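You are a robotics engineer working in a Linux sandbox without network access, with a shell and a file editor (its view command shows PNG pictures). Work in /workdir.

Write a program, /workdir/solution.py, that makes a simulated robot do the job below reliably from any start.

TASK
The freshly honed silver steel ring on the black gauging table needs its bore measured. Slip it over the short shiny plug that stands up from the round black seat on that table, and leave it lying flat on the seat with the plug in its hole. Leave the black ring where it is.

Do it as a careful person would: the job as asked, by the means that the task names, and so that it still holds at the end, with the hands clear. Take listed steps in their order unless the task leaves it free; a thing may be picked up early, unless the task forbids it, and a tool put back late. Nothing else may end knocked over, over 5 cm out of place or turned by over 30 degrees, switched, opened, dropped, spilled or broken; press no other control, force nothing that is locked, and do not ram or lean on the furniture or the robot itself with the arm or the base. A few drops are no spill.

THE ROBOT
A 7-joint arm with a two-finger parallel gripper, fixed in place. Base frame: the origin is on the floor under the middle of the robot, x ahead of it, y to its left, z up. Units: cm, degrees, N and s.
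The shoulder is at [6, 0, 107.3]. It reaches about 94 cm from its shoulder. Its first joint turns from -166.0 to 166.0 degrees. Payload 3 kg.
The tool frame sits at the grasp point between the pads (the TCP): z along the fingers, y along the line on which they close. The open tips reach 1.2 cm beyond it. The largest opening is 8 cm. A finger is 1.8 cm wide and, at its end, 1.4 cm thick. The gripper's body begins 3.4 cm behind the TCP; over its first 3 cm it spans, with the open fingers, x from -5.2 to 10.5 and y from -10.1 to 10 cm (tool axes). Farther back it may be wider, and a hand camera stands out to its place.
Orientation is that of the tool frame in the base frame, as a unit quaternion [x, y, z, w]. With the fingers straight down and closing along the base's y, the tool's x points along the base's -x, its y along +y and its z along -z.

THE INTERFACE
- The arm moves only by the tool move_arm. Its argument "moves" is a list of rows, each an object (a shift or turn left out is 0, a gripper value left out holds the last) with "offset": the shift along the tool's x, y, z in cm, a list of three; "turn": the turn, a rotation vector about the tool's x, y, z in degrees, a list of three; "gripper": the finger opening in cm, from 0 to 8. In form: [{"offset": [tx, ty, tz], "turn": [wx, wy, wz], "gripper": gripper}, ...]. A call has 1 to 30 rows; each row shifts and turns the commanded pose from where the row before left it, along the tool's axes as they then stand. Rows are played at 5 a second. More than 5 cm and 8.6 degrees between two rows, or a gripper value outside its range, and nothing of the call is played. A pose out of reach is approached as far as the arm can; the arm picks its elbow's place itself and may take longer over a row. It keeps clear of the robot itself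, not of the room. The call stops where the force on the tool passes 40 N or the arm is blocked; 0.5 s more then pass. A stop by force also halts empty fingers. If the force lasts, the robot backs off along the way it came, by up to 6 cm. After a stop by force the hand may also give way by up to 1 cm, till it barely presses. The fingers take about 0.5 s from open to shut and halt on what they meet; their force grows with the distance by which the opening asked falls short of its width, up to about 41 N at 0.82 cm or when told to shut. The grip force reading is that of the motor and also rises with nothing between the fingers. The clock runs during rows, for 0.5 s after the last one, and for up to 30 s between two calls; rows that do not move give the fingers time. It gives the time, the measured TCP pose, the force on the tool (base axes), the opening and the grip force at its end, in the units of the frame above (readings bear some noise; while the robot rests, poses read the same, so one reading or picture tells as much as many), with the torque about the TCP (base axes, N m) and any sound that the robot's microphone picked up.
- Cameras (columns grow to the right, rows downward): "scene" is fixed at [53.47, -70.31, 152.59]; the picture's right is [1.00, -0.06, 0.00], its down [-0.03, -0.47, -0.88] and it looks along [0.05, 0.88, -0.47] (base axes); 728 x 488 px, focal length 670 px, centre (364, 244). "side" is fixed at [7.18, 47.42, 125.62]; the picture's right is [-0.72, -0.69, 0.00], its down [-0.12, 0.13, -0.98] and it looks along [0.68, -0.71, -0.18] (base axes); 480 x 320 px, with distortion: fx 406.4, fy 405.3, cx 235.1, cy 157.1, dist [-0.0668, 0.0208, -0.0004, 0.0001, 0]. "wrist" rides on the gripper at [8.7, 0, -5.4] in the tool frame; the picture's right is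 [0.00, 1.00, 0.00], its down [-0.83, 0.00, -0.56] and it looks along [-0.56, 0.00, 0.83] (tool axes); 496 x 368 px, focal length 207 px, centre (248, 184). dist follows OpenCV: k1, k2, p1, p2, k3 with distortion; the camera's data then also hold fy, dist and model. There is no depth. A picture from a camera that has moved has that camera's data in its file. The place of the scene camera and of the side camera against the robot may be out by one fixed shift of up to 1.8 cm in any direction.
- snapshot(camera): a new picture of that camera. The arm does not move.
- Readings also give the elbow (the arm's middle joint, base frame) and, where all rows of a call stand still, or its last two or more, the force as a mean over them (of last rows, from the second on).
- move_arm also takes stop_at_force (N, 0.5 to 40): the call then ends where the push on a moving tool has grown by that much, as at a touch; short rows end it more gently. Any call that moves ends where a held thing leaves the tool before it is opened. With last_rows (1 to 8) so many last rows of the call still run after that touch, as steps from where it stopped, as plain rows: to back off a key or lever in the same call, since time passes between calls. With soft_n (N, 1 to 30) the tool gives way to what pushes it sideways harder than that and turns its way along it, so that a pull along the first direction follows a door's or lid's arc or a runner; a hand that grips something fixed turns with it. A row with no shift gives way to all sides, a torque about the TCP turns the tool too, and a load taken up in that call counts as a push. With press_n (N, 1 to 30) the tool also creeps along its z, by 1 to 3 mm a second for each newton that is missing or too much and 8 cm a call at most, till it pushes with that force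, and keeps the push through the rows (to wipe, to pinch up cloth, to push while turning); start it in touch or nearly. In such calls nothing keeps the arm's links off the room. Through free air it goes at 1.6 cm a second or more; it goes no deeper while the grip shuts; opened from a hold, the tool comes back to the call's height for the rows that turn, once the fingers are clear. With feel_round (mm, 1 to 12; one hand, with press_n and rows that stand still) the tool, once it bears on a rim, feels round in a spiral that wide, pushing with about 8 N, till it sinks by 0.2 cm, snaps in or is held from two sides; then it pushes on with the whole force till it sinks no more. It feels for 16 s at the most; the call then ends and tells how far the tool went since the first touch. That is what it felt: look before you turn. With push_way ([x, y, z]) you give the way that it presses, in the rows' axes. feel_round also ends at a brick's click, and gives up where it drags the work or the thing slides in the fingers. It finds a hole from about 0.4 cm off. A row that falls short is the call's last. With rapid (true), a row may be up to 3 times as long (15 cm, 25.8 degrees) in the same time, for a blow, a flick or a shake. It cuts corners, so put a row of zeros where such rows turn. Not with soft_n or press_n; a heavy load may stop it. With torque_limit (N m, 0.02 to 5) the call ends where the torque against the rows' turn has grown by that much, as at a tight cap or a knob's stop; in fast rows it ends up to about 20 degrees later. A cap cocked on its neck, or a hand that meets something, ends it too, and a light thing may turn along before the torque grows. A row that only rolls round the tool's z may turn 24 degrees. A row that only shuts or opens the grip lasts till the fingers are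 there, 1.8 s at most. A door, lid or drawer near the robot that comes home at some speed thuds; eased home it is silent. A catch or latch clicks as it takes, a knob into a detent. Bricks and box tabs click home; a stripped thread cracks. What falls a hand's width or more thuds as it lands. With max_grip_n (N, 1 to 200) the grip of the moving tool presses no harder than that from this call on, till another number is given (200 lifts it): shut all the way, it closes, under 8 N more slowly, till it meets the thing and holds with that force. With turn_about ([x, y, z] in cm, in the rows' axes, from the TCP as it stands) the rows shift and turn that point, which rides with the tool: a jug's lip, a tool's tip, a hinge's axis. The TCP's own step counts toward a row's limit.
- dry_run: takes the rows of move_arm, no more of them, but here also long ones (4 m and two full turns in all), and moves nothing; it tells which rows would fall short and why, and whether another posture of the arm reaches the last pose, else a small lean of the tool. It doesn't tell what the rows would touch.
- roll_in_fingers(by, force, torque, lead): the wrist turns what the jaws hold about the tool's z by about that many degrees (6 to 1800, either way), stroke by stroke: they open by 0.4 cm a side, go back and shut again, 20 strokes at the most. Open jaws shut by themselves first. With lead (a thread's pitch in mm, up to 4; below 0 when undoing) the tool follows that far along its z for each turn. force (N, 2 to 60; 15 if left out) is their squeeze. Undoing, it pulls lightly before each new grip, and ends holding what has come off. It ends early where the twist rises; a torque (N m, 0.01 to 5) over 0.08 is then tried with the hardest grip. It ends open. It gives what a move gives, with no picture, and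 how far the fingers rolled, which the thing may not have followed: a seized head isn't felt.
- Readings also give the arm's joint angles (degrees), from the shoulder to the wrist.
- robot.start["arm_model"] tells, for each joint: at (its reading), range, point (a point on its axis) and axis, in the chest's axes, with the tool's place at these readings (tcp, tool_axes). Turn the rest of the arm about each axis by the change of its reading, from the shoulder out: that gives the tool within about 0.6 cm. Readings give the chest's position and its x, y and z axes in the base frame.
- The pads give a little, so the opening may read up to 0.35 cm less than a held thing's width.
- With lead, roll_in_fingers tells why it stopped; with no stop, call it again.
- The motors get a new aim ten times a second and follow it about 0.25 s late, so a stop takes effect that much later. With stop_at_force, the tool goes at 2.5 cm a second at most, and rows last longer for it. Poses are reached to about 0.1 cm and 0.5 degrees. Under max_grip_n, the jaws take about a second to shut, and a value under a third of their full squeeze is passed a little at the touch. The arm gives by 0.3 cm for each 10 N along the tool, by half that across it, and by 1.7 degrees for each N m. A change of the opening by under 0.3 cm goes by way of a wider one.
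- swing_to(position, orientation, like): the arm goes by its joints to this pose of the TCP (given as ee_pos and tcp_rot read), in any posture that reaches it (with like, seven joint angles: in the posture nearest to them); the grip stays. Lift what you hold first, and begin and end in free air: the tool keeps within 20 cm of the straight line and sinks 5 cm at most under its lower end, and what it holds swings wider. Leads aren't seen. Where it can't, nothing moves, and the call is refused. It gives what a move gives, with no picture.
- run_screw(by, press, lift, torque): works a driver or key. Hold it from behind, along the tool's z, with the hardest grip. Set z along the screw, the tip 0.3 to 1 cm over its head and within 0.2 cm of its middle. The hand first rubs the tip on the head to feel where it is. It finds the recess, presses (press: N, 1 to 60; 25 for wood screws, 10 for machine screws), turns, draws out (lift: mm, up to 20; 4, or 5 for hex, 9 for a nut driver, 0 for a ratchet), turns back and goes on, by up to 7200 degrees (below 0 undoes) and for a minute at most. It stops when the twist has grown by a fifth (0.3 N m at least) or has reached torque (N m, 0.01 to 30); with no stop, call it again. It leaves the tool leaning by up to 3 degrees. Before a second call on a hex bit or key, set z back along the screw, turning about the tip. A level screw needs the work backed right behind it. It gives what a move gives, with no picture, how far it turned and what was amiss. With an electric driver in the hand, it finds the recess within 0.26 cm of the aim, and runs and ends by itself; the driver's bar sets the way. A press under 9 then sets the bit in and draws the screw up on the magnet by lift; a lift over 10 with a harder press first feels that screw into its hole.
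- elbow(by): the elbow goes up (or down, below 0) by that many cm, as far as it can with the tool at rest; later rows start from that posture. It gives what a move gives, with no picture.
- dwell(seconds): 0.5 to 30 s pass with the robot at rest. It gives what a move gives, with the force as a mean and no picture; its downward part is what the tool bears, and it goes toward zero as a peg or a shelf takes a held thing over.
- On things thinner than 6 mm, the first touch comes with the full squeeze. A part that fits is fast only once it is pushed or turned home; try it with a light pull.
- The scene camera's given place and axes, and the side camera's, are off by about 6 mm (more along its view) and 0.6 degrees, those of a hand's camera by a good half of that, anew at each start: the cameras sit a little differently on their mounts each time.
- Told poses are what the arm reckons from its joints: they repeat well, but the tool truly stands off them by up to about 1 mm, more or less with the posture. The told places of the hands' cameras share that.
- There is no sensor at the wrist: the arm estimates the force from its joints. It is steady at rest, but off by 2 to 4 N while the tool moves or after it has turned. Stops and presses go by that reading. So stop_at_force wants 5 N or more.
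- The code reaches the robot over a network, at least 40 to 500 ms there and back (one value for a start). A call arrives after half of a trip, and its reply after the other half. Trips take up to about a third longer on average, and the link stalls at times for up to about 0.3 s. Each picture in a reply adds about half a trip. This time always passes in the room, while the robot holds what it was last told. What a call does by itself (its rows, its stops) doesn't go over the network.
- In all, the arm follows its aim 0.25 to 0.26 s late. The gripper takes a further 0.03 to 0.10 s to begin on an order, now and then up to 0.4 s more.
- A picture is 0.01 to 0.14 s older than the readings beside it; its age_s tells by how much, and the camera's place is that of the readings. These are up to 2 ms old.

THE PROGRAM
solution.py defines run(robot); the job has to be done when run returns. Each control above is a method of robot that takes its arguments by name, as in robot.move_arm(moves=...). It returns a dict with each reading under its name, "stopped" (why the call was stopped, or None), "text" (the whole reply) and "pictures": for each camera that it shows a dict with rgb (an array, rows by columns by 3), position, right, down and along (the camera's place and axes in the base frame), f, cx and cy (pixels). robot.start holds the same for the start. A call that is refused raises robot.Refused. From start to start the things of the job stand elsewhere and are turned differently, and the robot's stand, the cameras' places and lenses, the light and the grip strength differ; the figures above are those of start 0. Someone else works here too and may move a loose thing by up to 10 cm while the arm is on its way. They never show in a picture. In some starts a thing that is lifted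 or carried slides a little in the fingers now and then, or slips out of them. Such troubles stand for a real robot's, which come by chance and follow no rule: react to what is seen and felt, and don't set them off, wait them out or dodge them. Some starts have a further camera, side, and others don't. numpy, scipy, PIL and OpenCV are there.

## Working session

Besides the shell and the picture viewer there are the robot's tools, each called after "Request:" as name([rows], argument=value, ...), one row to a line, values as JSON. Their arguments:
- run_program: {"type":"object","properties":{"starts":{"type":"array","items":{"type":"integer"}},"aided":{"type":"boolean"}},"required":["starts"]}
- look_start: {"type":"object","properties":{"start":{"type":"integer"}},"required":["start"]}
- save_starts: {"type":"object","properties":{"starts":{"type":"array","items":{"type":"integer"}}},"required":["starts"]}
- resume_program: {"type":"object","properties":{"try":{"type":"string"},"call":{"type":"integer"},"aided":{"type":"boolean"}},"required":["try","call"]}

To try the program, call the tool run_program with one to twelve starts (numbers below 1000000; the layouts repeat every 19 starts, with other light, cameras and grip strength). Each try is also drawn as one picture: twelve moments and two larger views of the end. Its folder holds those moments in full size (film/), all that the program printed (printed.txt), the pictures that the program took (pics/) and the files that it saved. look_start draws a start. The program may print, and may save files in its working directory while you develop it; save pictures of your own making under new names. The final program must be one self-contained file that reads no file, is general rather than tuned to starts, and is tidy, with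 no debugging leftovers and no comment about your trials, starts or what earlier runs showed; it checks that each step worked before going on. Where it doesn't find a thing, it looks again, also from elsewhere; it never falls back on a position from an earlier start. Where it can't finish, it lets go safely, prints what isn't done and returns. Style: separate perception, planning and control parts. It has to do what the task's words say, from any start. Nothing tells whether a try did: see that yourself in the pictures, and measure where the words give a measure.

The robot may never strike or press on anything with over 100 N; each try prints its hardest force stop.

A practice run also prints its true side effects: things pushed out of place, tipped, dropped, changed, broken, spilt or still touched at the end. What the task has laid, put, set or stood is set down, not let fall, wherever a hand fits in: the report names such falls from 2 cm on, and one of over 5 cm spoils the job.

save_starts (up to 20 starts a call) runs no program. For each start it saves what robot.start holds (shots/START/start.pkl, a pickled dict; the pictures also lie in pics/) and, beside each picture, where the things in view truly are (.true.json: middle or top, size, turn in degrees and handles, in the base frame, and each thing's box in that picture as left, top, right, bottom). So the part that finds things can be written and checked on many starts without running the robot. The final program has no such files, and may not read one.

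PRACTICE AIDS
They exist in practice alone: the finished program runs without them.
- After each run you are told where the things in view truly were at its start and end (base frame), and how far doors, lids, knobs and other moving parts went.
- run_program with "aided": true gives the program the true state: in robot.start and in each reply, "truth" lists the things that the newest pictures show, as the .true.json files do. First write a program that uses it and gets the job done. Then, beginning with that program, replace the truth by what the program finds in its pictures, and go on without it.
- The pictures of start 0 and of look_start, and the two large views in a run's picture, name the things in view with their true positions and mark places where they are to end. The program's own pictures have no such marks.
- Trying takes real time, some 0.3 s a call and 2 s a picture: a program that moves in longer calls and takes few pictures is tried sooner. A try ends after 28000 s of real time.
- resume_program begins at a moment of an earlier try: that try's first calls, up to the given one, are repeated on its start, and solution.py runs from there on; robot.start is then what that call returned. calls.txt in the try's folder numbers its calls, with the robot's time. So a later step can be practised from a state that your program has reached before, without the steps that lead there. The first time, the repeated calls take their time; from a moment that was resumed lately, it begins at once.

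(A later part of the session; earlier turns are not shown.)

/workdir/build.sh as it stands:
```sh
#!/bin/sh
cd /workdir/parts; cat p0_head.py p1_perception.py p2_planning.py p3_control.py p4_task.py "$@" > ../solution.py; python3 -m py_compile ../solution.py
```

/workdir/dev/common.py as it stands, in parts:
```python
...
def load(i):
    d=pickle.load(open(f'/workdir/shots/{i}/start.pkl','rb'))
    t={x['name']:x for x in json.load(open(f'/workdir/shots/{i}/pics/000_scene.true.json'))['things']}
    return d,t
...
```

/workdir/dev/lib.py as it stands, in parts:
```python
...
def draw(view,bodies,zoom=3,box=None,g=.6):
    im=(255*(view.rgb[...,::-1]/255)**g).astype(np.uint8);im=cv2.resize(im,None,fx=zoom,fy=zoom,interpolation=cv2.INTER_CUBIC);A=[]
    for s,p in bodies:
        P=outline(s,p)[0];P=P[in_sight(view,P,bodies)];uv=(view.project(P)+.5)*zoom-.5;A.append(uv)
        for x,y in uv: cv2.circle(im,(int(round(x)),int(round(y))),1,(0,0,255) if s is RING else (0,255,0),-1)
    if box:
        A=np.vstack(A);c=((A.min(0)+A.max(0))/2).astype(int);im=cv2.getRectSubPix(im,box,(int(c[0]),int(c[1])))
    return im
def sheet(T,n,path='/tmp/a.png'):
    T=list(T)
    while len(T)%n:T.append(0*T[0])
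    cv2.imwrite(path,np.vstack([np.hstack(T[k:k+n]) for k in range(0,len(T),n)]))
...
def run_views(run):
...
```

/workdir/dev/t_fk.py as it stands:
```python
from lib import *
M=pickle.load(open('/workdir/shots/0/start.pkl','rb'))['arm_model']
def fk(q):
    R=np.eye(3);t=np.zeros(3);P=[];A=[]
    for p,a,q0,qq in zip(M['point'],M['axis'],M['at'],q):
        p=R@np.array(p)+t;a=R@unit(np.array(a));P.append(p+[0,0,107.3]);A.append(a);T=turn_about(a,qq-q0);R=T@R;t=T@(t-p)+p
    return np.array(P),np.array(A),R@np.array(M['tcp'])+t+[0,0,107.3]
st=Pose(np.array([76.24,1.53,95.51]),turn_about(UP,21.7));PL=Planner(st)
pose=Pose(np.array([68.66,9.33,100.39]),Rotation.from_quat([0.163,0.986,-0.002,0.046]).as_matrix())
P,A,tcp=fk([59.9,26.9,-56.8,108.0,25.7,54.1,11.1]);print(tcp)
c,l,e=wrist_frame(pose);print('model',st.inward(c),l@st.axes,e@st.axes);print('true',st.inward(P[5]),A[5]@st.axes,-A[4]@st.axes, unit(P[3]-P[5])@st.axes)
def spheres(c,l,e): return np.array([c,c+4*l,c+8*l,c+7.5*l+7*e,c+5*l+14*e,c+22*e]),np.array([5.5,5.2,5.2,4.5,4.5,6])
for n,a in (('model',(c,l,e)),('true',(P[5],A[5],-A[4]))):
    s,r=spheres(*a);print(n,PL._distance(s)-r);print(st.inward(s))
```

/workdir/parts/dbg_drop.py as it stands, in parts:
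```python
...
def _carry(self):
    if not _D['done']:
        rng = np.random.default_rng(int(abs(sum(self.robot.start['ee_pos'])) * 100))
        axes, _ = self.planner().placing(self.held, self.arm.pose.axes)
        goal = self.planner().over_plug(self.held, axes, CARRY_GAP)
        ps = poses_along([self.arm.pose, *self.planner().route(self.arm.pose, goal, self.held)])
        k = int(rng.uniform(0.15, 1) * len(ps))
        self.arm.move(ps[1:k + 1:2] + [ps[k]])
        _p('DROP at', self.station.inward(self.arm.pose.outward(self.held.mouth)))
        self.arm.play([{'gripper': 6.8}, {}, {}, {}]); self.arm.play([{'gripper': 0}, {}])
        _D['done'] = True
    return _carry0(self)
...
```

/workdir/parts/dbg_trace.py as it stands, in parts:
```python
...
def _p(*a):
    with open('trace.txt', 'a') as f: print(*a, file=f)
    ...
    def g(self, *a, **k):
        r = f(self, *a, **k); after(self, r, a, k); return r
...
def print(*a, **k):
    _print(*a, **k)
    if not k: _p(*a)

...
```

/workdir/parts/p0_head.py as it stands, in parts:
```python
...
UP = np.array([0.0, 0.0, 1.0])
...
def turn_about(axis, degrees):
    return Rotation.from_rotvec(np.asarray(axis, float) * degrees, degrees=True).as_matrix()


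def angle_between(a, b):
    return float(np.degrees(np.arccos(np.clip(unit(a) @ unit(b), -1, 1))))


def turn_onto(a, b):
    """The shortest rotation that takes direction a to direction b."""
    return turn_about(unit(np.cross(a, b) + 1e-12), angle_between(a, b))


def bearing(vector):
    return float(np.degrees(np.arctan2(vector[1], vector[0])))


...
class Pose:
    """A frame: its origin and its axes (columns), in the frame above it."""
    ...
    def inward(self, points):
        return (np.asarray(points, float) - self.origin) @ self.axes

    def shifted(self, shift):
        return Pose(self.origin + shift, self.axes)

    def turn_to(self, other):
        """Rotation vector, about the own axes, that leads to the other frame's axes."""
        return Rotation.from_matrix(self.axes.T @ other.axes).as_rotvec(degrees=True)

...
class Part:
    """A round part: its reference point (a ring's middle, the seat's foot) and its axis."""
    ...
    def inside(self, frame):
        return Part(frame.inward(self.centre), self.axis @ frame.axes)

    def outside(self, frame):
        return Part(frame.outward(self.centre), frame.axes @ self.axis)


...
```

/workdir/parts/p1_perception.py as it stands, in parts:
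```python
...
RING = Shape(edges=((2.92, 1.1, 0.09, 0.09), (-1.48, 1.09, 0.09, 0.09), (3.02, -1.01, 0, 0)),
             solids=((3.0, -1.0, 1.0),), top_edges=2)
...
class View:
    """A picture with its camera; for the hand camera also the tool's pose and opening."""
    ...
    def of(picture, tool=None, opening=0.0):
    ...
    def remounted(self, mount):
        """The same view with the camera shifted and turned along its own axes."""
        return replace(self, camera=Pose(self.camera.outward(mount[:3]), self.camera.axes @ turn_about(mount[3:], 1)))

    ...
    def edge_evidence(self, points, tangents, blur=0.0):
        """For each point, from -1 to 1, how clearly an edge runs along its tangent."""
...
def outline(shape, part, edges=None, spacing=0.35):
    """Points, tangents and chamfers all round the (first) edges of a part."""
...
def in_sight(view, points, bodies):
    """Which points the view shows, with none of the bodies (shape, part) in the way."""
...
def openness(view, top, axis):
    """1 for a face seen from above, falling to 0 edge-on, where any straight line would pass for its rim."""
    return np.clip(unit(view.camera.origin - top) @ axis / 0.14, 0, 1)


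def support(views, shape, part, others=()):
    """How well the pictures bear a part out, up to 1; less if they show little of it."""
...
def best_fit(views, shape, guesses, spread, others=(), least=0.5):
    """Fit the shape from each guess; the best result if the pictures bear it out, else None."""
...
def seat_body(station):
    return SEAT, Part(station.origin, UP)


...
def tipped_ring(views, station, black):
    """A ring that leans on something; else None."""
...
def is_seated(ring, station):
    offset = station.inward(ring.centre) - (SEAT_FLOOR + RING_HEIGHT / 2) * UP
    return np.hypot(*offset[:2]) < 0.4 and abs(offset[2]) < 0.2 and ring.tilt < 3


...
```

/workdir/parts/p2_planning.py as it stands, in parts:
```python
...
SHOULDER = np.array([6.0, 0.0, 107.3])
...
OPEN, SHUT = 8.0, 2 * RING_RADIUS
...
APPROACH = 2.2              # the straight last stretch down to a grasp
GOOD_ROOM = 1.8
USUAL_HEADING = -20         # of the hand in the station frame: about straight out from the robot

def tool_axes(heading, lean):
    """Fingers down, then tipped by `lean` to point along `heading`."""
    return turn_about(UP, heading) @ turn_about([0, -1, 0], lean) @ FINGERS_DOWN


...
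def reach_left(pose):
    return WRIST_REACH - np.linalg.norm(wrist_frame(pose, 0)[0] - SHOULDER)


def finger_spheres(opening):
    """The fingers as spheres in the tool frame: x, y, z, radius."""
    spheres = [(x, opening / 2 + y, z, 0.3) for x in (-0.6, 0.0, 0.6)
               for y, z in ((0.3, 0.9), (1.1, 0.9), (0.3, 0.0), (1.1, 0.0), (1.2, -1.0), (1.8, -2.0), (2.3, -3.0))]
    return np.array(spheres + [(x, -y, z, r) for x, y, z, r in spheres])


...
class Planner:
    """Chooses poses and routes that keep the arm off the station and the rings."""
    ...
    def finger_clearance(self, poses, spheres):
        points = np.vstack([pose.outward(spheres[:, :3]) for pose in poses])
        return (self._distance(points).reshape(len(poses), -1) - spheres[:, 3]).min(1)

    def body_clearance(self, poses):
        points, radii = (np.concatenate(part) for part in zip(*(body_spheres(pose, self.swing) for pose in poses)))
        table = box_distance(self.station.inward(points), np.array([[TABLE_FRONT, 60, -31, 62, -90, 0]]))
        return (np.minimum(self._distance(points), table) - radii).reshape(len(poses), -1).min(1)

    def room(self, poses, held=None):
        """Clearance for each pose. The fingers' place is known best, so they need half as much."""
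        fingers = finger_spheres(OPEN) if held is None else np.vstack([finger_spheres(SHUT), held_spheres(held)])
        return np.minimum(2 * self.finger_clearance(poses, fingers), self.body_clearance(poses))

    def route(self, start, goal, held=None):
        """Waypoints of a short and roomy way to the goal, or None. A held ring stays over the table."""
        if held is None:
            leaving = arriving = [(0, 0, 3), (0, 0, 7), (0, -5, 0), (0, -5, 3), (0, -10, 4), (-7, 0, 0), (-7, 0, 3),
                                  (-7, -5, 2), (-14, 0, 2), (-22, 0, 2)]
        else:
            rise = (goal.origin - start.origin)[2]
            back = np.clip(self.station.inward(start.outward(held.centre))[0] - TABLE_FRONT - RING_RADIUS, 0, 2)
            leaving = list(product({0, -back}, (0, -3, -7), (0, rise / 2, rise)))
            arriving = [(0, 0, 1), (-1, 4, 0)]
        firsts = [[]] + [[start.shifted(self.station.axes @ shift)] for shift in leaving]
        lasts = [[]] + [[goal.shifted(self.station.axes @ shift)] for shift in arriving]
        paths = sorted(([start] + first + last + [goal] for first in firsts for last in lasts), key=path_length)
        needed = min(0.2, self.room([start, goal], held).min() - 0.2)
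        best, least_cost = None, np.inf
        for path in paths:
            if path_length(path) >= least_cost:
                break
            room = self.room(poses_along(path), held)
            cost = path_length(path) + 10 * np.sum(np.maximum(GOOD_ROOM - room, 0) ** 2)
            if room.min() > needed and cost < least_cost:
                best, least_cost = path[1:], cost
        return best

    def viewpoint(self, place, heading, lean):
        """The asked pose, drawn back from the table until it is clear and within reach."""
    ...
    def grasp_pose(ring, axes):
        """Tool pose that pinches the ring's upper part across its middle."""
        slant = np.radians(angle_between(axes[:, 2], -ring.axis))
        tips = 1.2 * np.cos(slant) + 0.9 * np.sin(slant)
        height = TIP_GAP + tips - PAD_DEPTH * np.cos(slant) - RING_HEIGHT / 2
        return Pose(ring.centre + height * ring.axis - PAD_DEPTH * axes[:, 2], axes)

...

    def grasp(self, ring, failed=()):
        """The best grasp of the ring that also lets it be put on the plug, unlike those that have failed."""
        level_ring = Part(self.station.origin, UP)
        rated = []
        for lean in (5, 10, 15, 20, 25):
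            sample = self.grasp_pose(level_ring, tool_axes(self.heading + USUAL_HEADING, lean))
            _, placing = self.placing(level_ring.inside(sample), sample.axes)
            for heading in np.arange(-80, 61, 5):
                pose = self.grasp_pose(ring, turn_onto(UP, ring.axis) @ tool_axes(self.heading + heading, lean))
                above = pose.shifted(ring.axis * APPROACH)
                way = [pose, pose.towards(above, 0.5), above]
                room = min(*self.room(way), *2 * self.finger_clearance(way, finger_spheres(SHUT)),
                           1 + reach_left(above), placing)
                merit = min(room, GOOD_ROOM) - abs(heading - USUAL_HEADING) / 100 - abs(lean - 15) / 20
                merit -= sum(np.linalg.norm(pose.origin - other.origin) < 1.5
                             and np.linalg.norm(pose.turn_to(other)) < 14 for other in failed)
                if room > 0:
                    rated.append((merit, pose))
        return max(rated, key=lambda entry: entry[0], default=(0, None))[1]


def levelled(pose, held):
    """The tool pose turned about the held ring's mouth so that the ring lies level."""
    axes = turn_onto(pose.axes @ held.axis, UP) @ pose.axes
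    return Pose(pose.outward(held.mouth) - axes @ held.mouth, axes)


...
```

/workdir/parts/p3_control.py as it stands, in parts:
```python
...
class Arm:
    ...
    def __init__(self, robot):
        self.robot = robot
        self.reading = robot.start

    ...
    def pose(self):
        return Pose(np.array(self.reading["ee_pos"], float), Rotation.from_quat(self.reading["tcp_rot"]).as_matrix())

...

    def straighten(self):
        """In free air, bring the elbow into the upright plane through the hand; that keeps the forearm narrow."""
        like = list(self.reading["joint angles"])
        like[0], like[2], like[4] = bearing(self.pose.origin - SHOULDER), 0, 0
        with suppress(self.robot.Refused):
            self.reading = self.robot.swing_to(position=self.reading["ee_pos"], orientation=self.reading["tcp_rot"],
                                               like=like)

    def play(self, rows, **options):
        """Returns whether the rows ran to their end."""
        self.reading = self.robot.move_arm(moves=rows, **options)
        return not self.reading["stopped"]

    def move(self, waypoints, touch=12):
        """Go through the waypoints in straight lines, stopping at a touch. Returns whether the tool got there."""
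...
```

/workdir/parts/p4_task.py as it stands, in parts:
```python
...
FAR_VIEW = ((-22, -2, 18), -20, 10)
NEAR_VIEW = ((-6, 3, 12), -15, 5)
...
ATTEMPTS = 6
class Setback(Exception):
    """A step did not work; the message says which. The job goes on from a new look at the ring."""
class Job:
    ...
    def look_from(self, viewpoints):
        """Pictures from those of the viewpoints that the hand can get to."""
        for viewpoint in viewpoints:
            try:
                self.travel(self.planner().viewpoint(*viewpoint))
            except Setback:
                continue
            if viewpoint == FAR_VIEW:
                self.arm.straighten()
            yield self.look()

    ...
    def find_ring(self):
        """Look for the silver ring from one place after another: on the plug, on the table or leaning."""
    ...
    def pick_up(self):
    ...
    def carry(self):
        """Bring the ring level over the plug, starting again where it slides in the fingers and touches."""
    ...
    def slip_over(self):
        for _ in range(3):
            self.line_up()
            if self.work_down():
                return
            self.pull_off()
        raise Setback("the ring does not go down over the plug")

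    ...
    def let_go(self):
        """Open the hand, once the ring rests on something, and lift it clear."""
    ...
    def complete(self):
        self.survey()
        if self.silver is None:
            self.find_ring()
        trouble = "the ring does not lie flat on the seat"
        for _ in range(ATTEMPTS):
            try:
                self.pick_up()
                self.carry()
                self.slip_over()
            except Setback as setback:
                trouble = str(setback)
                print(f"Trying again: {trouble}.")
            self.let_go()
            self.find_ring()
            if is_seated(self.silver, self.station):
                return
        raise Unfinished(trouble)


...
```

```bash
cd /workdir; tail -9 runs/017_start114/trace.txt | cut -c1-150; ls runs/017_start114/pics | grep png | tail -8 | tr '\n' ' '; cat > dev/t_jump.py <<'E'
from lib import *
T=[]
for run,h0,ks in (('/workdir/runs/017_start114',[.25,0,1.15],None),('/workdir/runs/017_start133',[.25,0,1.2],None)):
    V,st=run_views(run);ks=list(V)[-6:-2] if '114' in run else list(V)[-5:-1]
    for k in ks:
        v=V[k];held=Part(np.array(h0),UP@v.tool.axes);r0=held.outside(v.tool)
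        r=best_fit([v],RING,[r0],(.5,.5,.5,5,5),[seat_body(st)],least=0)
        P,Tn,_=outline(RING,r);seen=in_sight(v,P,[(RING,r),seat_body(st)])
        print(k,st.inward(r.mouth),round(r.tilt,1),round(support([v],RING,r,[seat_body(st)]),2),seen.sum(),len(P),openness(v,r.centre+1.1*r.axis,r.axis).round(2),v.edge_evidence(P[seen],Tn[seen],.6).mean().round(2))
        T.append(draw(v,[(RING,r)],3,(480,330)))
sheet(T,4)
E
cd dev; python3 t_jump.py
```

```text
  held 76.2 mouth [0.   0.02 4.38] tilt 0.2 in tool [ 0.26 -0.11  1.13] Fz -3.5
  held 78.3 mouth [-0.01 -0.03  4.23] tilt 0.6 in tool [ 0.23 -0.12  1.17] Fz -4.3
  held 80.3 mouth [0.02 0.01 4.09] tilt 0.1 in tool [ 0.24 -0.07  1.13] Fz -3.5
  held 82.3 mouth [ 0.01 -0.    3.87] tilt 0.4 in tool [ 0.28 -0.09  1.13] Fz -2.9
   play 88.8 ['turn_about', 'press_n', 'push_way']  F [-1.6, -0.1, 3.6] open 5.95
Trying again: the ring cannot be made out between the fingers.
find 103.5 silver [-0.   -0.01  3.14] tilt 0.3 black [ 4.8  20.74  1.1 ] tilt 0.0
Done: the silver ring lies flat on the seat with the plug in its bore.
straight [([-8.9, 2.4, -1.5, 109.8, 2.4, 58.1, -13.2], None)] end [-22.    -1.96  18.02]
035_wrist.png 037_wrist.png 040_wrist.png 042_wrist.png 045_wrist.png 047_wrist.png 049_wrist.png 056_wrist.png 040 [-0.02  0.04  4.11] 0.1 0.62 115 145 0.95 0.66
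042 [-0.03  0.03  3.89] 0.4 0.61 115 145 0.93 0.66
045 [-0.3   0.04  2.05] 0.4 0.33 68 145 0.88 0.41
047 [-0.03  0.01  2.02] 0.2 0.4 68 145 0.93 0.46
037 [-0.03 -0.01  4.26] 0.1 0.7 115 145 1.0 0.7
040 [ 0.01 -0.    4.17] 1.0 0.69 115 145 1.0 0.69
042 [-0.01 -0.01  3.84] 0.4 0.69 115 145 1.0 0.69
045 [-0.03 -0.03  2.01] 0.2 0.57 67 145 1.0 0.61
```

View /tmp/a.png

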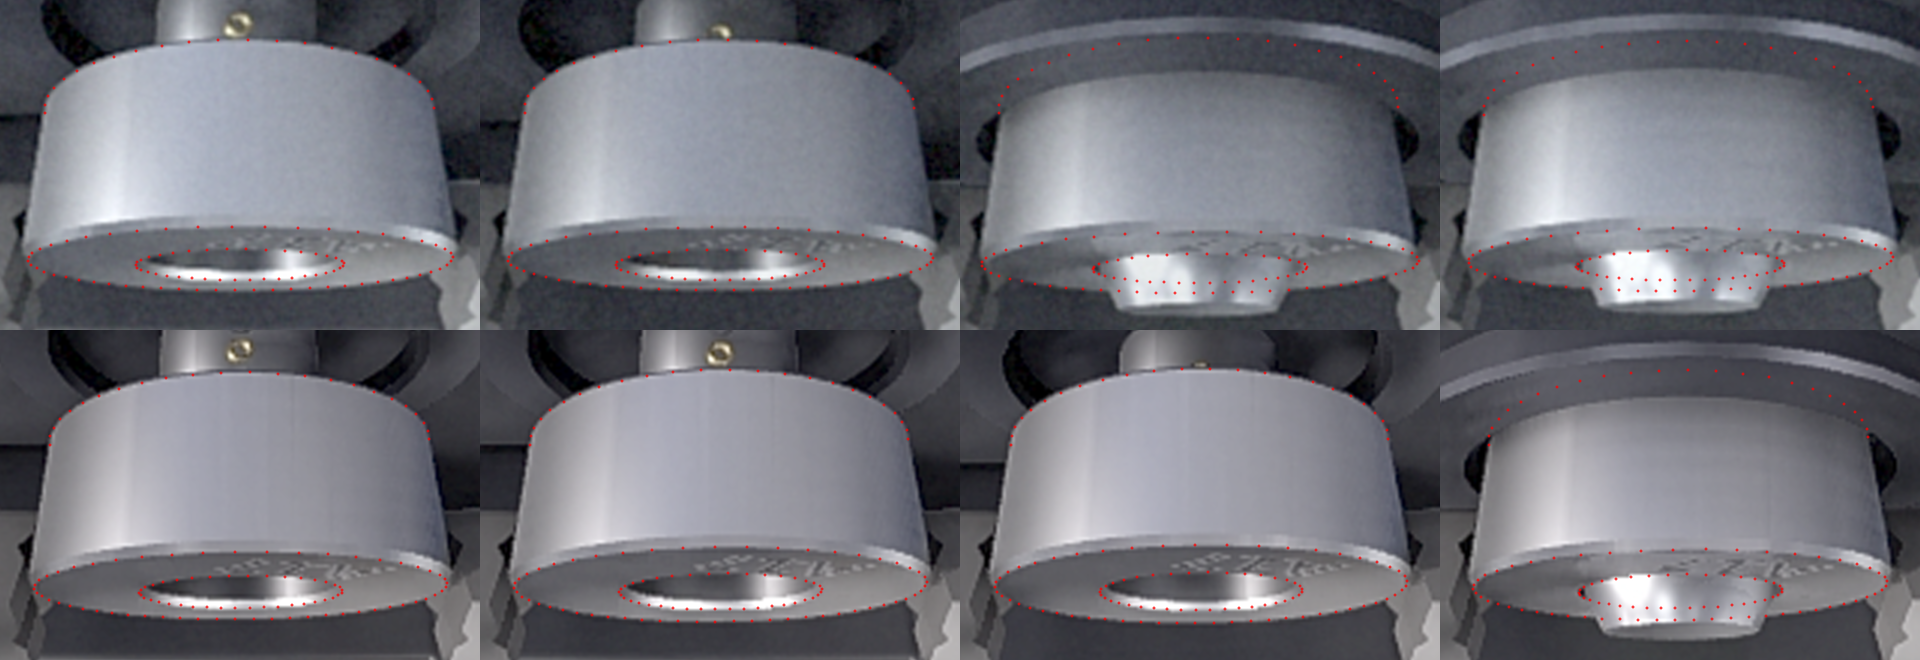

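```bash
cd /workdir/dev; cat > t_fk3.py <<'E'
from lib import *
exec(open('t_fk.py').read().split("st=Pose")[0])
for a,b in (([59.9,26.9,-56.8,108.0,25.7,54.1,11.1],None),([50.7,21.6,-55.8,101.4,20.6,62.6,-18.0],None),([22.9,22.9,-25.4,90.9,11.7,63.9,-12.6],None)):
    a=np.array(a);P,A,t=fk(a)
    def res(q):
        Q,B,u=fk(np.r_[q[:2],0,q[2:]]);return np.r_[u-t,20*(B[6]-A[6])]
    q=least_squares(res,np.r_[10,a[1],a[3],0,a[5],a[6]]).x;b=np.r_[q[:2],0,q[2:]]
    print(b,[ (fk(a+s*(b-a))[2]-t).round(1) for s in (.25,.5,.75)])
st=Pose(np.array([76.24,1.53,95.51]),turn_about(UP,21.7));PL=Planner(st,swing=20)
for v in (((-6, 3, 12), -15, 5),((-13, 3, 10), -10, 35),((-7, 3, 12), -50, 15),((-6, 2, 11), 35, 15)): print(PL.room([PL.viewpoint(*v)]))
E
python3 t_fk3.py
```

```text
[   8.9    15.89    0.    109.01   -2.38   50.29 -246.52] [array([-0.4, -0.6, -2.7]), array([-0.6, -0.6, -3.4]), array([-0.4, -0.3, -2.4])]
[  1.6   13.16   0.   102.07   0.17  59.97 -69.66] [array([-0.1, -0.4, -2.1]), array([-0.2, -0.4, -2.6]), array([-0.1, -0.2, -1.9])]
[   1.61   21.04    0.     91.11    0.81   63.11 -718.16] [array([-0. , -0. , -0.4]), array([-0. , -0.1, -0.6]), array([-0. , -0. , -0.4])]
[5.42]
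[10.33]
[5.29]
[7.19]
```

```bash
cd /workdir; python3 - <<'E'
p='parts/p3_control.py';s=open(p).read()
a=s.index('    def straighten');b=s.index('    def play(')
s=s[:a]+'''    def straighten(self):
        """In free air, bring a swung elbow back into the upright plane through the hand, clear of the sensor."""
        if abs(self.swing) > 4:
            like = list(self.reading["joint angles"])
            like[0], like[2], like[4] = bearing(self.pose.origin - SHOULDER), 0, 0
            with suppress(self.robot.Refused):
                self.reading = self.robot.swing_to(position=self.reading["ee_pos"],
                                                   orientation=self.reading["tcp_rot"], like=like)

'''+s[b:]
open(p,'w').write(s)
p='parts/p4_task.py';s=open(p).read()
s=s.replace("if viewpoint == FAR_VIEW:","if viewpoint == NEAR_VIEW:")
s=s.replace('''        trouble = "the ring does not lie flat on the seat"
        for _ in range(ATTEMPTS):
            try:
                self.pick_up()
                self.carry()
                self.slip_over()
            except Setback as setback:
                trouble = str(setback)
                print(f"Trying again: {trouble}.")
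            self.let_go()
            self.find_ring()
            if is_seated(self.silver, self.station):
                return
''','''        for _ in range(ATTEMPTS):
            trouble = "the ring does not lie flat on the seat"
            try:
                self.pick_up()
                self.carry()
                self.slip_over()
            except Setback as setback:
                trouble = str(setback)
            self.let_go()
            self.find_ring()
            if is_seated(self.silver, self.station):
                return
            print(f"Setback: {trouble}.")
''')
open(p,'w').write(s)
p='parts/dbg_trace.py';s=open(p).read()
s+='''
_init0 = Setback.__init__
def _init(self, *a): Exception.__init__(self, *a); _p('Trying:', *a)
Setback.__init__ = _init
'''
open(p,'w').write(s)
p='parts/dbg_drop.py';s=open(p).read()
s=s.replace('''        k = int(rng.uniform(0.15, 1) * len(ps))
        self.arm.move(ps[1:k + 1:2] + [ps[k]])
''','''        a = rng.uniform(0, 6.28); r = rng.choice([0.1, 0.25, 0.45, 0.7, 1.0])
        self.arm.move(ps[1::2] + [goal, goal.shifted([r * np.cos(a), r * np.sin(a), -rng.uniform(0, 1)])])
''')
open(p,'w').write(s)
E
./build.sh dbg_trace.py dbg_drop.py
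```

```text
(no output)
```

Request:
run_program(starts=[0,1,2,3,7,9,12,14], aided=true)

```text
start 0: the program ran to its end; ended at 161 s after 59 calls; force stops 0; side effects: none; picture: runs/018_start0/film.png
truly, at the start (base frame, cm): honed ring middle [79.7, 12.8, 96.6], turned -87.0 degrees; air gauge nest top [86.1, 1.4, 97.5], turned 0.0 degrees
truly, at the end (base frame, cm): honed ring middle [86.1, 1.4, 98.6], turned -123.0 degrees; air gauge nest top [86.1, 1.4, 97.5], turned 0.0 degrees; gauge button middle [91.0, -12.8, 99.9], slid to -0.0 (shut 0.0, open 0.4); zero button middle [94.0, -20.2, 99.9], slid to -0.0 (shut 0.0, open 0.4); gauge air valve middle [75.2, -3.0, 76.6], turned to 0.0 degrees (shut 0.0, open 90.0); master ring middle [82.8, 22.5, 96.6], turned 0.0 degrees
truly, parts that move: gauge button slides from 0 (shut) to 4 (open) mm: -0 at the start, -0 to -0 on the way, -0 at the end; zero button slides from 0 (shut) to 4 (open) mm: -0 at the start, -0 to -0 on the way, -0 at the end; gauge air valve turns from 0 (shut) to 90 (open) degrees: 0 at the start, 0 to 0 on the way, 0 at the end
Setback: the ring is not in the fingers.
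Done: the silver ring lies flat on the seat with the plug in its bore.

start 1: the program ran to its end; ended at 303 s after 67 calls; force stops 0; side effects: none; picture: runs/018_start1/film.png
truly, at the start (base frame, cm): honed ring middle [74.5, 5.7, 96.6], turned 0.0 degrees; air gauge nest top [81.1, 1.4, 97.5], turned 0.0 degrees
truly, at the end (base frame, cm): honed ring middle [81.3, 2.5, 100.3], turned 1.0 degrees; air gauge nest top [81.1, 1.4, 97.5], turned 0.0 degrees; gauge button middle [86.0, -12.8, 99.9], slid to -0.0 (shut 0.0, open 0.4); master ring middle [70.5, 16.2, 96.6], turned 0.0 degrees; zero button middle [89.0, -20.2, 99.9], slid to -0.0 (shut 0.0, open 0.4); gauge air valve middle [70.2, -3.0, 76.6], turned to 0.0 degrees (shut 0.0, open 90.0)
truly, parts that move: gauge button slides from 0 (shut) to 4 (open) mm: -0 at the start, -0 to -0 on the way, -0 at the end; zero button slides from 0 (shut) to 4 (open) mm: -0 at the start, -0 to -0 on the way, -0 at the end; gauge air valve turns from 0 (shut) to 90 (open) degrees: 0 at the start, 0 to 0 on the way, 0 at the end
Setback: the ring is not in the fingers.
Setback: there is no room for the fingers round the ring.
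Setback: there is no room for the fingers round the ring.
Setback: there is no room for the fingers round the ring.
Setback: there is no room for the fingers round the ring.
Setback: there is no room for the fingers round the ring.
Not done: the silver ring is not on the seat, because there is no room for the fingers round the ring.

start 2: the program ran to its end; ended at 139 s after 56 calls; force stops 0; side effects: none; picture: runs/018_start2/film.png
truly, at the start (base frame, cm): honed ring middle [53.4, -52.0, 96.6], turned -45.0 degrees; air gauge nest top [54.8, -59.9, 97.5], turned -45.0 degrees
truly, at the end (base frame, cm): honed ring middle [54.8, -59.9, 98.6], turned -38.0 degrees; air gauge nest top [54.8, -59.9, 97.5], turned -45.0 degrees; gauge button middle [48.2, -73.4, 99.9], slid to -0.0 (shut 0.0, open 0.4); master ring middle [58.0, -41.7, 96.6], turned -45.0 degrees; zero button middle [45.1, -80.8, 99.9], slid to -0.0 (shut 0.0, open 0.4); gauge air valve middle [44.0, -55.3, 76.6], turned to 0.0 degrees (shut 0.0, open 90.0)
truly, parts that move: gauge button slides from 0 (shut) to 4 (open) mm: -0 at the start, -0 to -0 on the way, -0 at the end; zero button slides from 0 (shut) to 4 (open) mm: -0 at the start, -0 to -0 on the way, -0 at the end; gauge air valve turns from 0 (shut) to 90 (open) degrees: 0 at the start, 0 to 0 on the way, 0 at the end
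Setback: the ring is not in the fingers.
Done: the silver ring lies flat on the seat with the plug in its bore.

start 3: the program ran to its end; ended at 222 s after 80 calls; force stops 0; side effects: none; picture: runs/018_start3/film.png
truly, at the start (base frame, cm): honed ring middle [57.8, -54.6, 96.6], turned -45.0 degrees; air gauge nest top [58.4, -63.5, 97.5], turned -45.0 degrees; master ring middle [62.4, -44.3, 96.6], turned -45.0 degrees
truly, at the end (base frame, cm): honed ring middle [58.4, -63.5, 98.6], turned -77.0 degrees; air gauge nest top [58.4, -63.5, 97.5], turned -45.0 degrees; gauge button middle [51.8, -77.0, 99.9], slid to -0.0 (shut 0.0, open 0.4); master ring middle [62.4, -44.3, 96.6], turned -45.0 degrees; zero button middle [48.6, -84.3, 99.9], slid to -0.0 (shut 0.0, open 0.4); gauge air valve middle [47.5, -58.8, 76.6], turned to 0.0 degrees (shut 0.0, open 90.0)
truly, parts that move: gauge button slides from 0 (shut) to 4 (open) mm: -0 at the start, -0 to -0 on the way, -0 at the end; zero button slides from 0 (shut) to 4 (open) mm: -0 at the start, -0 to -0 on the way, -0 at the end; gauge air valve turns from 0 (shut) to 90 (open) degrees: 0 at the start, 0 to 0 on the way, 0 at the end
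Setback: the ring is not in the fingers.
Setback: the ring sticks on the plug.
Done: the silver ring lies flat on the seat with the plug in its bore.

start 7: the program ran to its end; ended at 289 s after 68 calls; force stops 0; side effects: none; picture: runs/018_start7/film.png
truly, at the start (base frame, cm): honed ring middle [50.5, 54.9, 96.6], turned 45.0 degrees; air gauge nest top [59.9, 54.8, 97.5], turned 45.0 degrees
truly, at the end (base frame, cm): honed ring middle [59.2, 55.7, 100.3], turned 74.0 degrees; air gauge nest top [59.9, 54.8, 97.5], turned 45.0 degrees; gauge button middle [73.4, 48.2, 99.9], slid to -0.0 (shut 0.0, open 0.4); zero button middle [80.8, 45.1, 99.9], slid to -0.0 (shut 0.0, open 0.4); master ring middle [40.2, 59.5, 96.6], turned 45.0 degrees; gauge air valve middle [55.3, 44.0, 76.6], turned to 0.0 degrees (shut 0.0, open 90.0)
truly, parts that move: gauge button slides from 0 (shut) to 4 (open) mm: -0 at the start, -0 to -0 on the way, -0 at the end; zero button slides from 0 (shut) to 4 (open) mm: -0 at the start, -0 to -0 on the way, -0 at the end; gauge air valve turns from 0 (shut) to 90 (open) degrees: 0 at the start, 0 to 0 on the way, 0 at the end
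Setback: the ring is not in the fingers.
Setback: there is no room for the fingers round the ring.
Setback: there is no room for the fingers round the ring.
Setback: there is no room for the fingers round the ring.
Setback: there is no room for the fingers round the ring.
Setback: there is no room for the fingers round the ring.
Not done: the silver ring is not on the seat, because there is no room for the fingers round the ring.

start 9: the program ran to its end; ended at 188 s after 62 calls; force stops 0; side effects: none; picture: runs/018_start9/film.png
truly, at the start (base frame, cm): honed ring middle [74.5, 8.8, 96.6], turned 0.0 degrees; air gauge nest top [81.1, 1.4, 97.5], turned 0.0 degrees; master ring middle [70.5, 19.3, 96.6], turned 0.0 degrees; gauge button middle [86.0, -12.8, 99.9], slid to -0.0 (shut 0.0, open 0.4)
truly, at the end (base frame, cm): honed ring middle [81.1, 1.4, 98.6], turned 6.0 degrees; air gauge nest top [81.1, 1.4, 97.5], turned 0.0 degrees; gauge button middle [86.0, -12.8, 99.9], slid to -0.0 (shut 0.0, open 0.4); zero button middle [89.0, -20.2, 99.9], slid to -0.0 (shut 0.0, open 0.4); master ring middle [70.5, 19.3, 96.6], turned 0.0 degrees; gauge air valve middle [70.2, -3.0, 76.6], turned to 0.0 degrees (shut 0.0, open 90.0)
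truly, parts that move: gauge button slides from 0 (shut) to 4 (open) mm: -0 at the start, -0 to -0 on the way, -0 at the end; zero button slides from 0 (shut) to 4 (open) mm: -0 at the start, -0 to -0 on the way, -0 at the end; gauge air valve turns from 0 (shut) to 90 (open) degrees: 0 at the start, 0 to 0 on the way, 0 at the end
Setback: the ring is not in the fingers.
Done: the silver ring lies flat on the seat with the plug in its bore.

start 12: the program ran to its end; ended at 151 s after 35 calls; force stops 0; side effects: honed ring on the floor; honed ring was dropped, not set down; picture: runs/018_start12/film.png
truly, at the start (base frame, cm): honed ring middle [69.5, 8.8, 96.6], turned 0.0 degrees; air gauge nest top [76.1, 1.4, 97.5], turned 0.0 degrees; master ring middle [65.5, 19.3, 96.6], turned 0.0 degrees
truly, at the end (base frame, cm): honed ring middle [115.6, -49.6, 1.1], turned 129.0 degrees; air gauge nest top [76.1, 1.4, 97.5], turned 0.0 degrees; gauge button middle [81.0, -12.8, 99.9], slid to -0.0 (shut 0.0, open 0.4); zero button middle [84.0, -20.2, 99.9], slid to -0.0 (shut 0.0, open 0.4); master ring middle [65.5, 19.3, 96.6], turned 0.0 degrees; gauge air valve middle [65.2, -3.0, 76.6], turned to 0.0 degrees (shut 0.0, open 90.0)
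truly, parts that move: gauge button slides from 0 (shut) to 4 (open) mm: -0 at the start, -0 to -0 on the way, -0 at the end; zero button slides from 0 (shut) to 4 (open) mm: -0 at the start, -0 to -0 on the way, -0 at the end; gauge air valve turns from 0 (shut) to 90 (open) degrees: 0 at the start, 0 to 0 on the way, 0 at the end
Not done: the silver ring is not on the seat, because the silver ring is nowhere to be seen.

start 14: the program ran to its end; ended at 272 s after 60 calls; force stops 0; side effects: none; picture: runs/018_start14/film.png
truly, at the start (base frame, cm): honed ring middle [69.5, 10.2, 96.6], turned 0.0 degrees; air gauge nest top [76.1, 1.4, 97.5], turned 0.0 degrees
truly, at the end (base frame, cm): honed ring middle [78.5, -6.0, 97.6], turned 6.0 degrees; air gauge nest top [76.1, 1.4, 97.5], turned 0.0 degrees; gauge button middle [81.0, -12.8, 99.9], slid to -0.0 (shut 0.0, open 0.4); zero button middle [84.0, -20.2, 99.9], slid to -0.0 (shut 0.0, open 0.4); master ring middle [65.5, 20.7, 96.6], turned 0.0 degrees; gauge air valve middle [65.2, -3.0, 76.6], turned to 0.0 degrees (shut 0.0, open 90.0)
truly, parts that move: gauge button slides from 0 (shut) to 4 (open) mm: -0 at the start, -0 to -0 on the way, -0 at the end; gauge air valve turns from 0 (shut) to 90 (open) degrees: 0 at the start, 0 to 0 on the way, 0 at the end; zero button slides from 0 (shut) to 4 (open) mm: -0 at the start, -0 to -0 on the way, -0 at the end
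Setback: the ring is not in the fingers.
Setback: there is no room for the fingers round the ring.
Setback: there is no room for the fingers round the ring.
Setback: there is no room for the fingers round the ring.
Setback: there is no room for the fingers round the ring.
Setback: there is no room for the fingers round the ring.
Not done: the silver ring is not on the seat, because there is no room for the fingers round the ring.
```

```bash
cd /workdir; for s in 0 1 2 3 7 9 12 14; do echo == $s; sed -n '/DROP/,$p' runs/018_start$s/trace.txt | sed "s/'size.*'tilt'//; s/, 'foot.*//" | cut -c1-150 | grep -v -E '  held|straight' | uniq | awk '!/truth/ || n++<1' | head -14; done
```

```text
== 0
DROP at [-0.58  0.85  5.57]
   play 72.8 ['stop_at_force'] stopped in row 1: the force on the tool changed by as much as was asked; the commanded pos F [-2.8, 0.2, 3.2] open 0.0
Trying: the hand was stopped on its way
Trying: the ring is not in the fingers
      truth [0.18 1.18 4.79] {: 43
find 83.8 silver [-0.05  1.14  4.88] tilt 42.8 black [ 4.74 20.94  1.1 ] tilt 0.0
Setback: the ring is not in the fingers.
grasp [-0.05  1.11  5.  ] tilt 43.5 heading 49 lean 33 room [-0.07] swing -5 105.0
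   play 115.8 ['turn_about', 'stop_at_force']  F [0.0, -0.4, -3.6] open 5.95
   play 139.2 ['turn_about', 'press_n', 'push_way']  F [-1.9, -2.2, 2.0] open 5.95
find 149.0 silver [0.01 0.02 3.05] tilt 1.1 black [ 4.74 20.95  1.1 ] tilt 0.0
Done: the silver ring lies flat on the seat with the plug in its bore.
== 1
DROP at [-0.15  0.71  5.9 ]
   play 69.1 ['stop_at_force'] stopped in row 2: the force on the tool changed by as much as was asked; the commanded pos F [-1.7, -1.0, 2.5] open 0.0
Trying: the hand was stopped on its way
Trying: the ring is not in the fingers
      truth [0.44 0.9  4.78] {: 43
find 97.5 silver [0.6  0.94 4.82] tilt 42.4 black [-4.35 17.76  1.1 ] tilt 0.0
Setback: the ring is not in the fingers.
Trying: there is no room for the fingers round the ring
find 137.7 silver [0.62 0.92 4.8 ] tilt 42.2 black [-4.26 17.97  0.91] tilt 0.0
Setback: there is no room for the fingers round the ring.
Trying: there is no room for the fingers round the ring
find 179.1 silver [0.64 0.92 4.8 ] tilt 42.4 black [-4.37 17.73  1.1 ] tilt 0.0
Setback: there is no room for the fingers round the ring.
Trying: there is no room for the fingers round the ring
== 2
DROP at [0.01 0.05 5.89]
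Trying: the ring is not in the fingers
      truth [ 0.01 -0.31  5.17] {: 7
find 75.5 silver [ 0.02 -0.07  5.22] tilt 7.1 black [-4.3  18.06  1.1 ] tilt 0.0
Setback: the ring is not in the fingers.
grasp [ 0.07 -0.11  5.22] tilt 7.3 heading -21 lean 9 room [3.24] swing -1 82.7
   play 94.1 ['turn_about', 'stop_at_force']  F [-0.1, 1.2, -4.2] open 5.97
   play 116.8 ['turn_about', 'press_n', 'push_way']  F [-0.6, -0.6, 2.9] open 5.97
find 127.0 silver [-0.   -0.01  3.06] tilt 0.3 black [-4.29 17.97  1.09] tilt 0.0
Done: the silver ring lies flat on the seat with the plug in its bore.
== 3
DROP at [-0.28  0.09  5.88]
   play 69.0 ['stop_at_force'] stopped in row 2: the force on the tool changed by as much as was asked; the commanded pos F [-0.8, 2.9, 2.6] open 0.0
Trying: the hand was stopped on its way
Trying: the ring is not in the fingers
      truth [0.23 1.23 4.86] {: 42
find 80.1 silver [0.09 1.09 4.83] tilt 42.4 black [-3.76 19.19  1.1 ] tilt 0.0
Setback: the ring is not in the fingers.
grasp [0.11 1.07 4.87] tilt 42.8 heading 46 lean 29 room [0.22] swing -2 100.6
   play 107.0 ['turn_about', 'stop_at_force'] stopped in row 7: the arm was blocked (forearm on something outside); the commanded pose i F [-0.3, -1.1
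   play 109.3 ['turn_about', 'stop_at_force'] stopped in row 6: the arm was blocked (forearm on something outside); the commanded pose i F [-0.3, 1.7,
   play 111.6 ['turn_about', 'stop_at_force'] stopped in row 6: the arm was blocked (forearm on something outside); the commanded pose i F [0.2, -0.1,
Trying: the ring sticks on the plug
   play 114.0 ['stop_at_force'] stopped in row 1: the arm was blocked; the commanded pose is now the measured one F [0.7, 0.4, 0.8] open 7.97
find 145.2 silver [0.16 1.13 4.84] tilt 42.6 black [-3.82 19.16  1.1 ] tilt 0.0
== 7
DROP at [0.21 0.1  5.88]
Trying: the ring is not in the fingers
Trying: the hand was stopped on its way
      truth [0.33 0.96 4.69] {: 42
find 96.2 silver [0.45 0.96 4.87] tilt 41.3 black [-3.37 19.97  1.03] tilt 0.0
Setback: the ring is not in the fingers.
Trying: there is no room for the fingers round the ring
find 137.6 silver [0.46 0.95 4.88] tilt 41.3 black [-3.51 19.95  1.1 ] tilt 0.0
Setback: there is no room for the fingers round the ring.
Trying: there is no room for the fingers round the ring
find 173.5 silver [0.47 0.95 4.84] tilt 41.4 black [-3.5  19.94  1.1 ] tilt 0.0
Setback: there is no room for the fingers round the ring.
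Trying: there is no room for the fingers round the ring
find 207.2 silver [0.43 0.98 4.85] tilt 41.6 black [-3.48 19.99  1.1 ] tilt 0.0
== 9
DROP at [-0.01  0.97  5.01]
Trying: the ring is not in the fingers
      truth [0.23 1.11 4.87] {: 42
find 110.2 silver [0.18 1.1  4.91] tilt 41.6 black [-3.23 20.58  1.1 ] tilt 0.0
Setback: the ring is not in the fingers.
grasp [0.33 1.02 4.91] tilt 42.3 heading 34 lean 28 room [0.22] swing -2 135.5
   play 145.9 ['turn_about', 'stop_at_force']  F [-1.1, 1.0, -3.7] open 5.95
   play 167.6 ['turn_about', 'press_n', 'push_way']  F [3.7, 0.3, 3.5] open 5.95
find 176.8 silver [-0.    0.    3.05] tilt 0.4 black [-3.27 20.66  1.1 ] tilt 0.0
Done: the silver ring lies flat on the seat with the plug in its bore.
== 12
DROP at [-0.05 -0.07  5.29]
Trying: the ring is not in the fingers
      truth [ 17.87 -61.76 -94.49] {: 0
Not done: the silver ring is not on the seat, because the silver ring is nowhere to be seen.
== 14
DROP at [-0.12 -0.49  5.28]
Trying: the ring is not in the fingers
      truth [-0.67 -7.82  2.12] {: 21
find 106.2 silver [-0.53 -7.78  2.05] tilt 21.2 black [-2.68 21.95  1.1 ] tilt 0.0
Setback: the ring is not in the fingers.
Trying: there is no room for the fingers round the ring
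find 131.7 silver [-0.53 -7.79  2.05] tilt 21.1 black [-2.65 21.98  1.1 ] tilt 0.0
Setback: there is no room for the fingers round the ring.
Trying: there is no room for the fingers round the ring
find 155.8 silver [-0.51 -7.78  2.02] tilt 21.0 black [-2.68 21.96  1.1 ] tilt 0.0
Setback: there is no room for the fingers round the ring.
Trying: there is no room for the fingers round the ring
find 180.4 silver [-0.49 -7.83  2.01] tilt 20.9 black [-2.67 21.95  1.1 ] tilt 0.0
Setback: there is no room for the fingers round the ring.
```

```bash
cd /workdir; python3 - <<'E'
p='parts/p2_planning.py';s=open(p).read()
a=s.index('    def grasp(self');b=s.index('def levelled(')
s=s[:a]+'''    def grasp_room(self, pose, ring):
        """Room for the open hand's way down to a grasp, for closing the fingers and for lifting the ring."""
        down = [pose.shifted(share * APPROACH * ring.axis) for share in (0, 0.5, 1)]
        lifted = pose.shifted(APPROACH * UP)
        return min(*self.room(down), *2 * self.finger_clearance([pose, lifted], finger_spheres(SHUT)),
                   *self.body_clearance([lifted]), 1 + reach_left(down[-1]))

    def grasp(self, ring, failed=()):
        """The best grasp of the ring that also lets it be put on the plug, unlike those that have failed; or None."""
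        level_ring = Part(self.station.origin, UP)
        rated = []
        for lean in range(-15 if ring.tilt > 10 else 5, 26, 5):
            sample = self.grasp_pose(level_ring, tool_axes(self.heading + USUAL_HEADING, lean))
            _, placing = self.placing(level_ring.inside(sample), sample.axes)
            for heading in range(-100, 101, 5):
                pose = self.grasp_pose(ring, turn_onto(UP, ring.axis) @ tool_axes(self.heading + heading, lean))
                room = self.grasp_room(pose, ring)
                merit = min(room, placing, GOOD_ROOM) - abs(heading - USUAL_HEADING) / 100 - abs(lean - 15) / 20
                merit -= sum(np.linalg.norm(pose.origin - other.origin) < 1.5
                             and np.linalg.norm(pose.turn_to(other)) < 14 for other in failed)
                if room > LEAST_ROOM:
                    rated.append((merit, pose))
        return max(rated, key=lambda entry: entry[0], default=(0, None))[1]


'''+s[b:]
s=s.replace("GOOD_ROOM = 1.8\n","GOOD_ROOM, LEAST_ROOM = 1.8, 0.2\n").replace("needed = min(0.2, self.room([start, goal], held).min() - 0.2)","needed = min(LEAST_ROOM, self.room([start, goal], held).min() - 0.2)")
open(p,'w').write(s)
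E
cat > dev/t_tip.py <<'E'
from lib import *
for s in (0,1,3,7,9,14,2):
    D=pickle.load(open(f'/workdir/runs/018_start{s}/views.pkl','rb'));st=Pose(D[0][5],D[0][6])
    V=[View.of(d[0],Pose(d[1],d[2]),d[3]).remounted(d[4]) for d in D if d[3]>7.5][:3]
    t0=time.time();r=tipped_ring(V[:2],st,None) or tipped_ring(V[:3],st,None);t1=time.time()
    if r is None: print(s,None);continue
    P=Planner(st);g=P.grasp(r)
    print(s,st.inward(r.centre),round(r.tilt),r.axis@st.axes,round(t1-t0,1),round(time.time()-t1,1),g and (g.axes[:,2]@st.axes,g.axes[:,0]@st.axes,round(P.grasp_room(g,r),2),'rel',round(angle_between(g.axes[:,2],-r.axis)),P.placing(r.inside(g),g.axes)[1]))
E
cd dev; OMP_NUM_THREADS=1 python3 t_tip.py
```

```text
0 [-0.05  1.14  4.88] 43 [-0.    0.68  0.73] 13.7 1.1 None
1 None
3 [0.09 1.09 4.83] 42 [0.06 0.67 0.74] 9.8 0.9 None
7 [0.45 0.96 4.87] 41 [0.3  0.59 0.75] 17.9 0.9 None
9 None
14 [-0.53 -7.78  2.05] 21 [-0.07 -0.35  0.93] 19.2 0.9 None
2 [ 0.08 -0.11  5.2 ] 7 [ 0.09 -0.08  0.99] 9.3 0.5 (array([ 0.16, -0.01, -0.99]), array([-0.93,  0.35, -0.15]), np.float64(2.27), 'rel', 15, np.float64(1.841186290452483))
```

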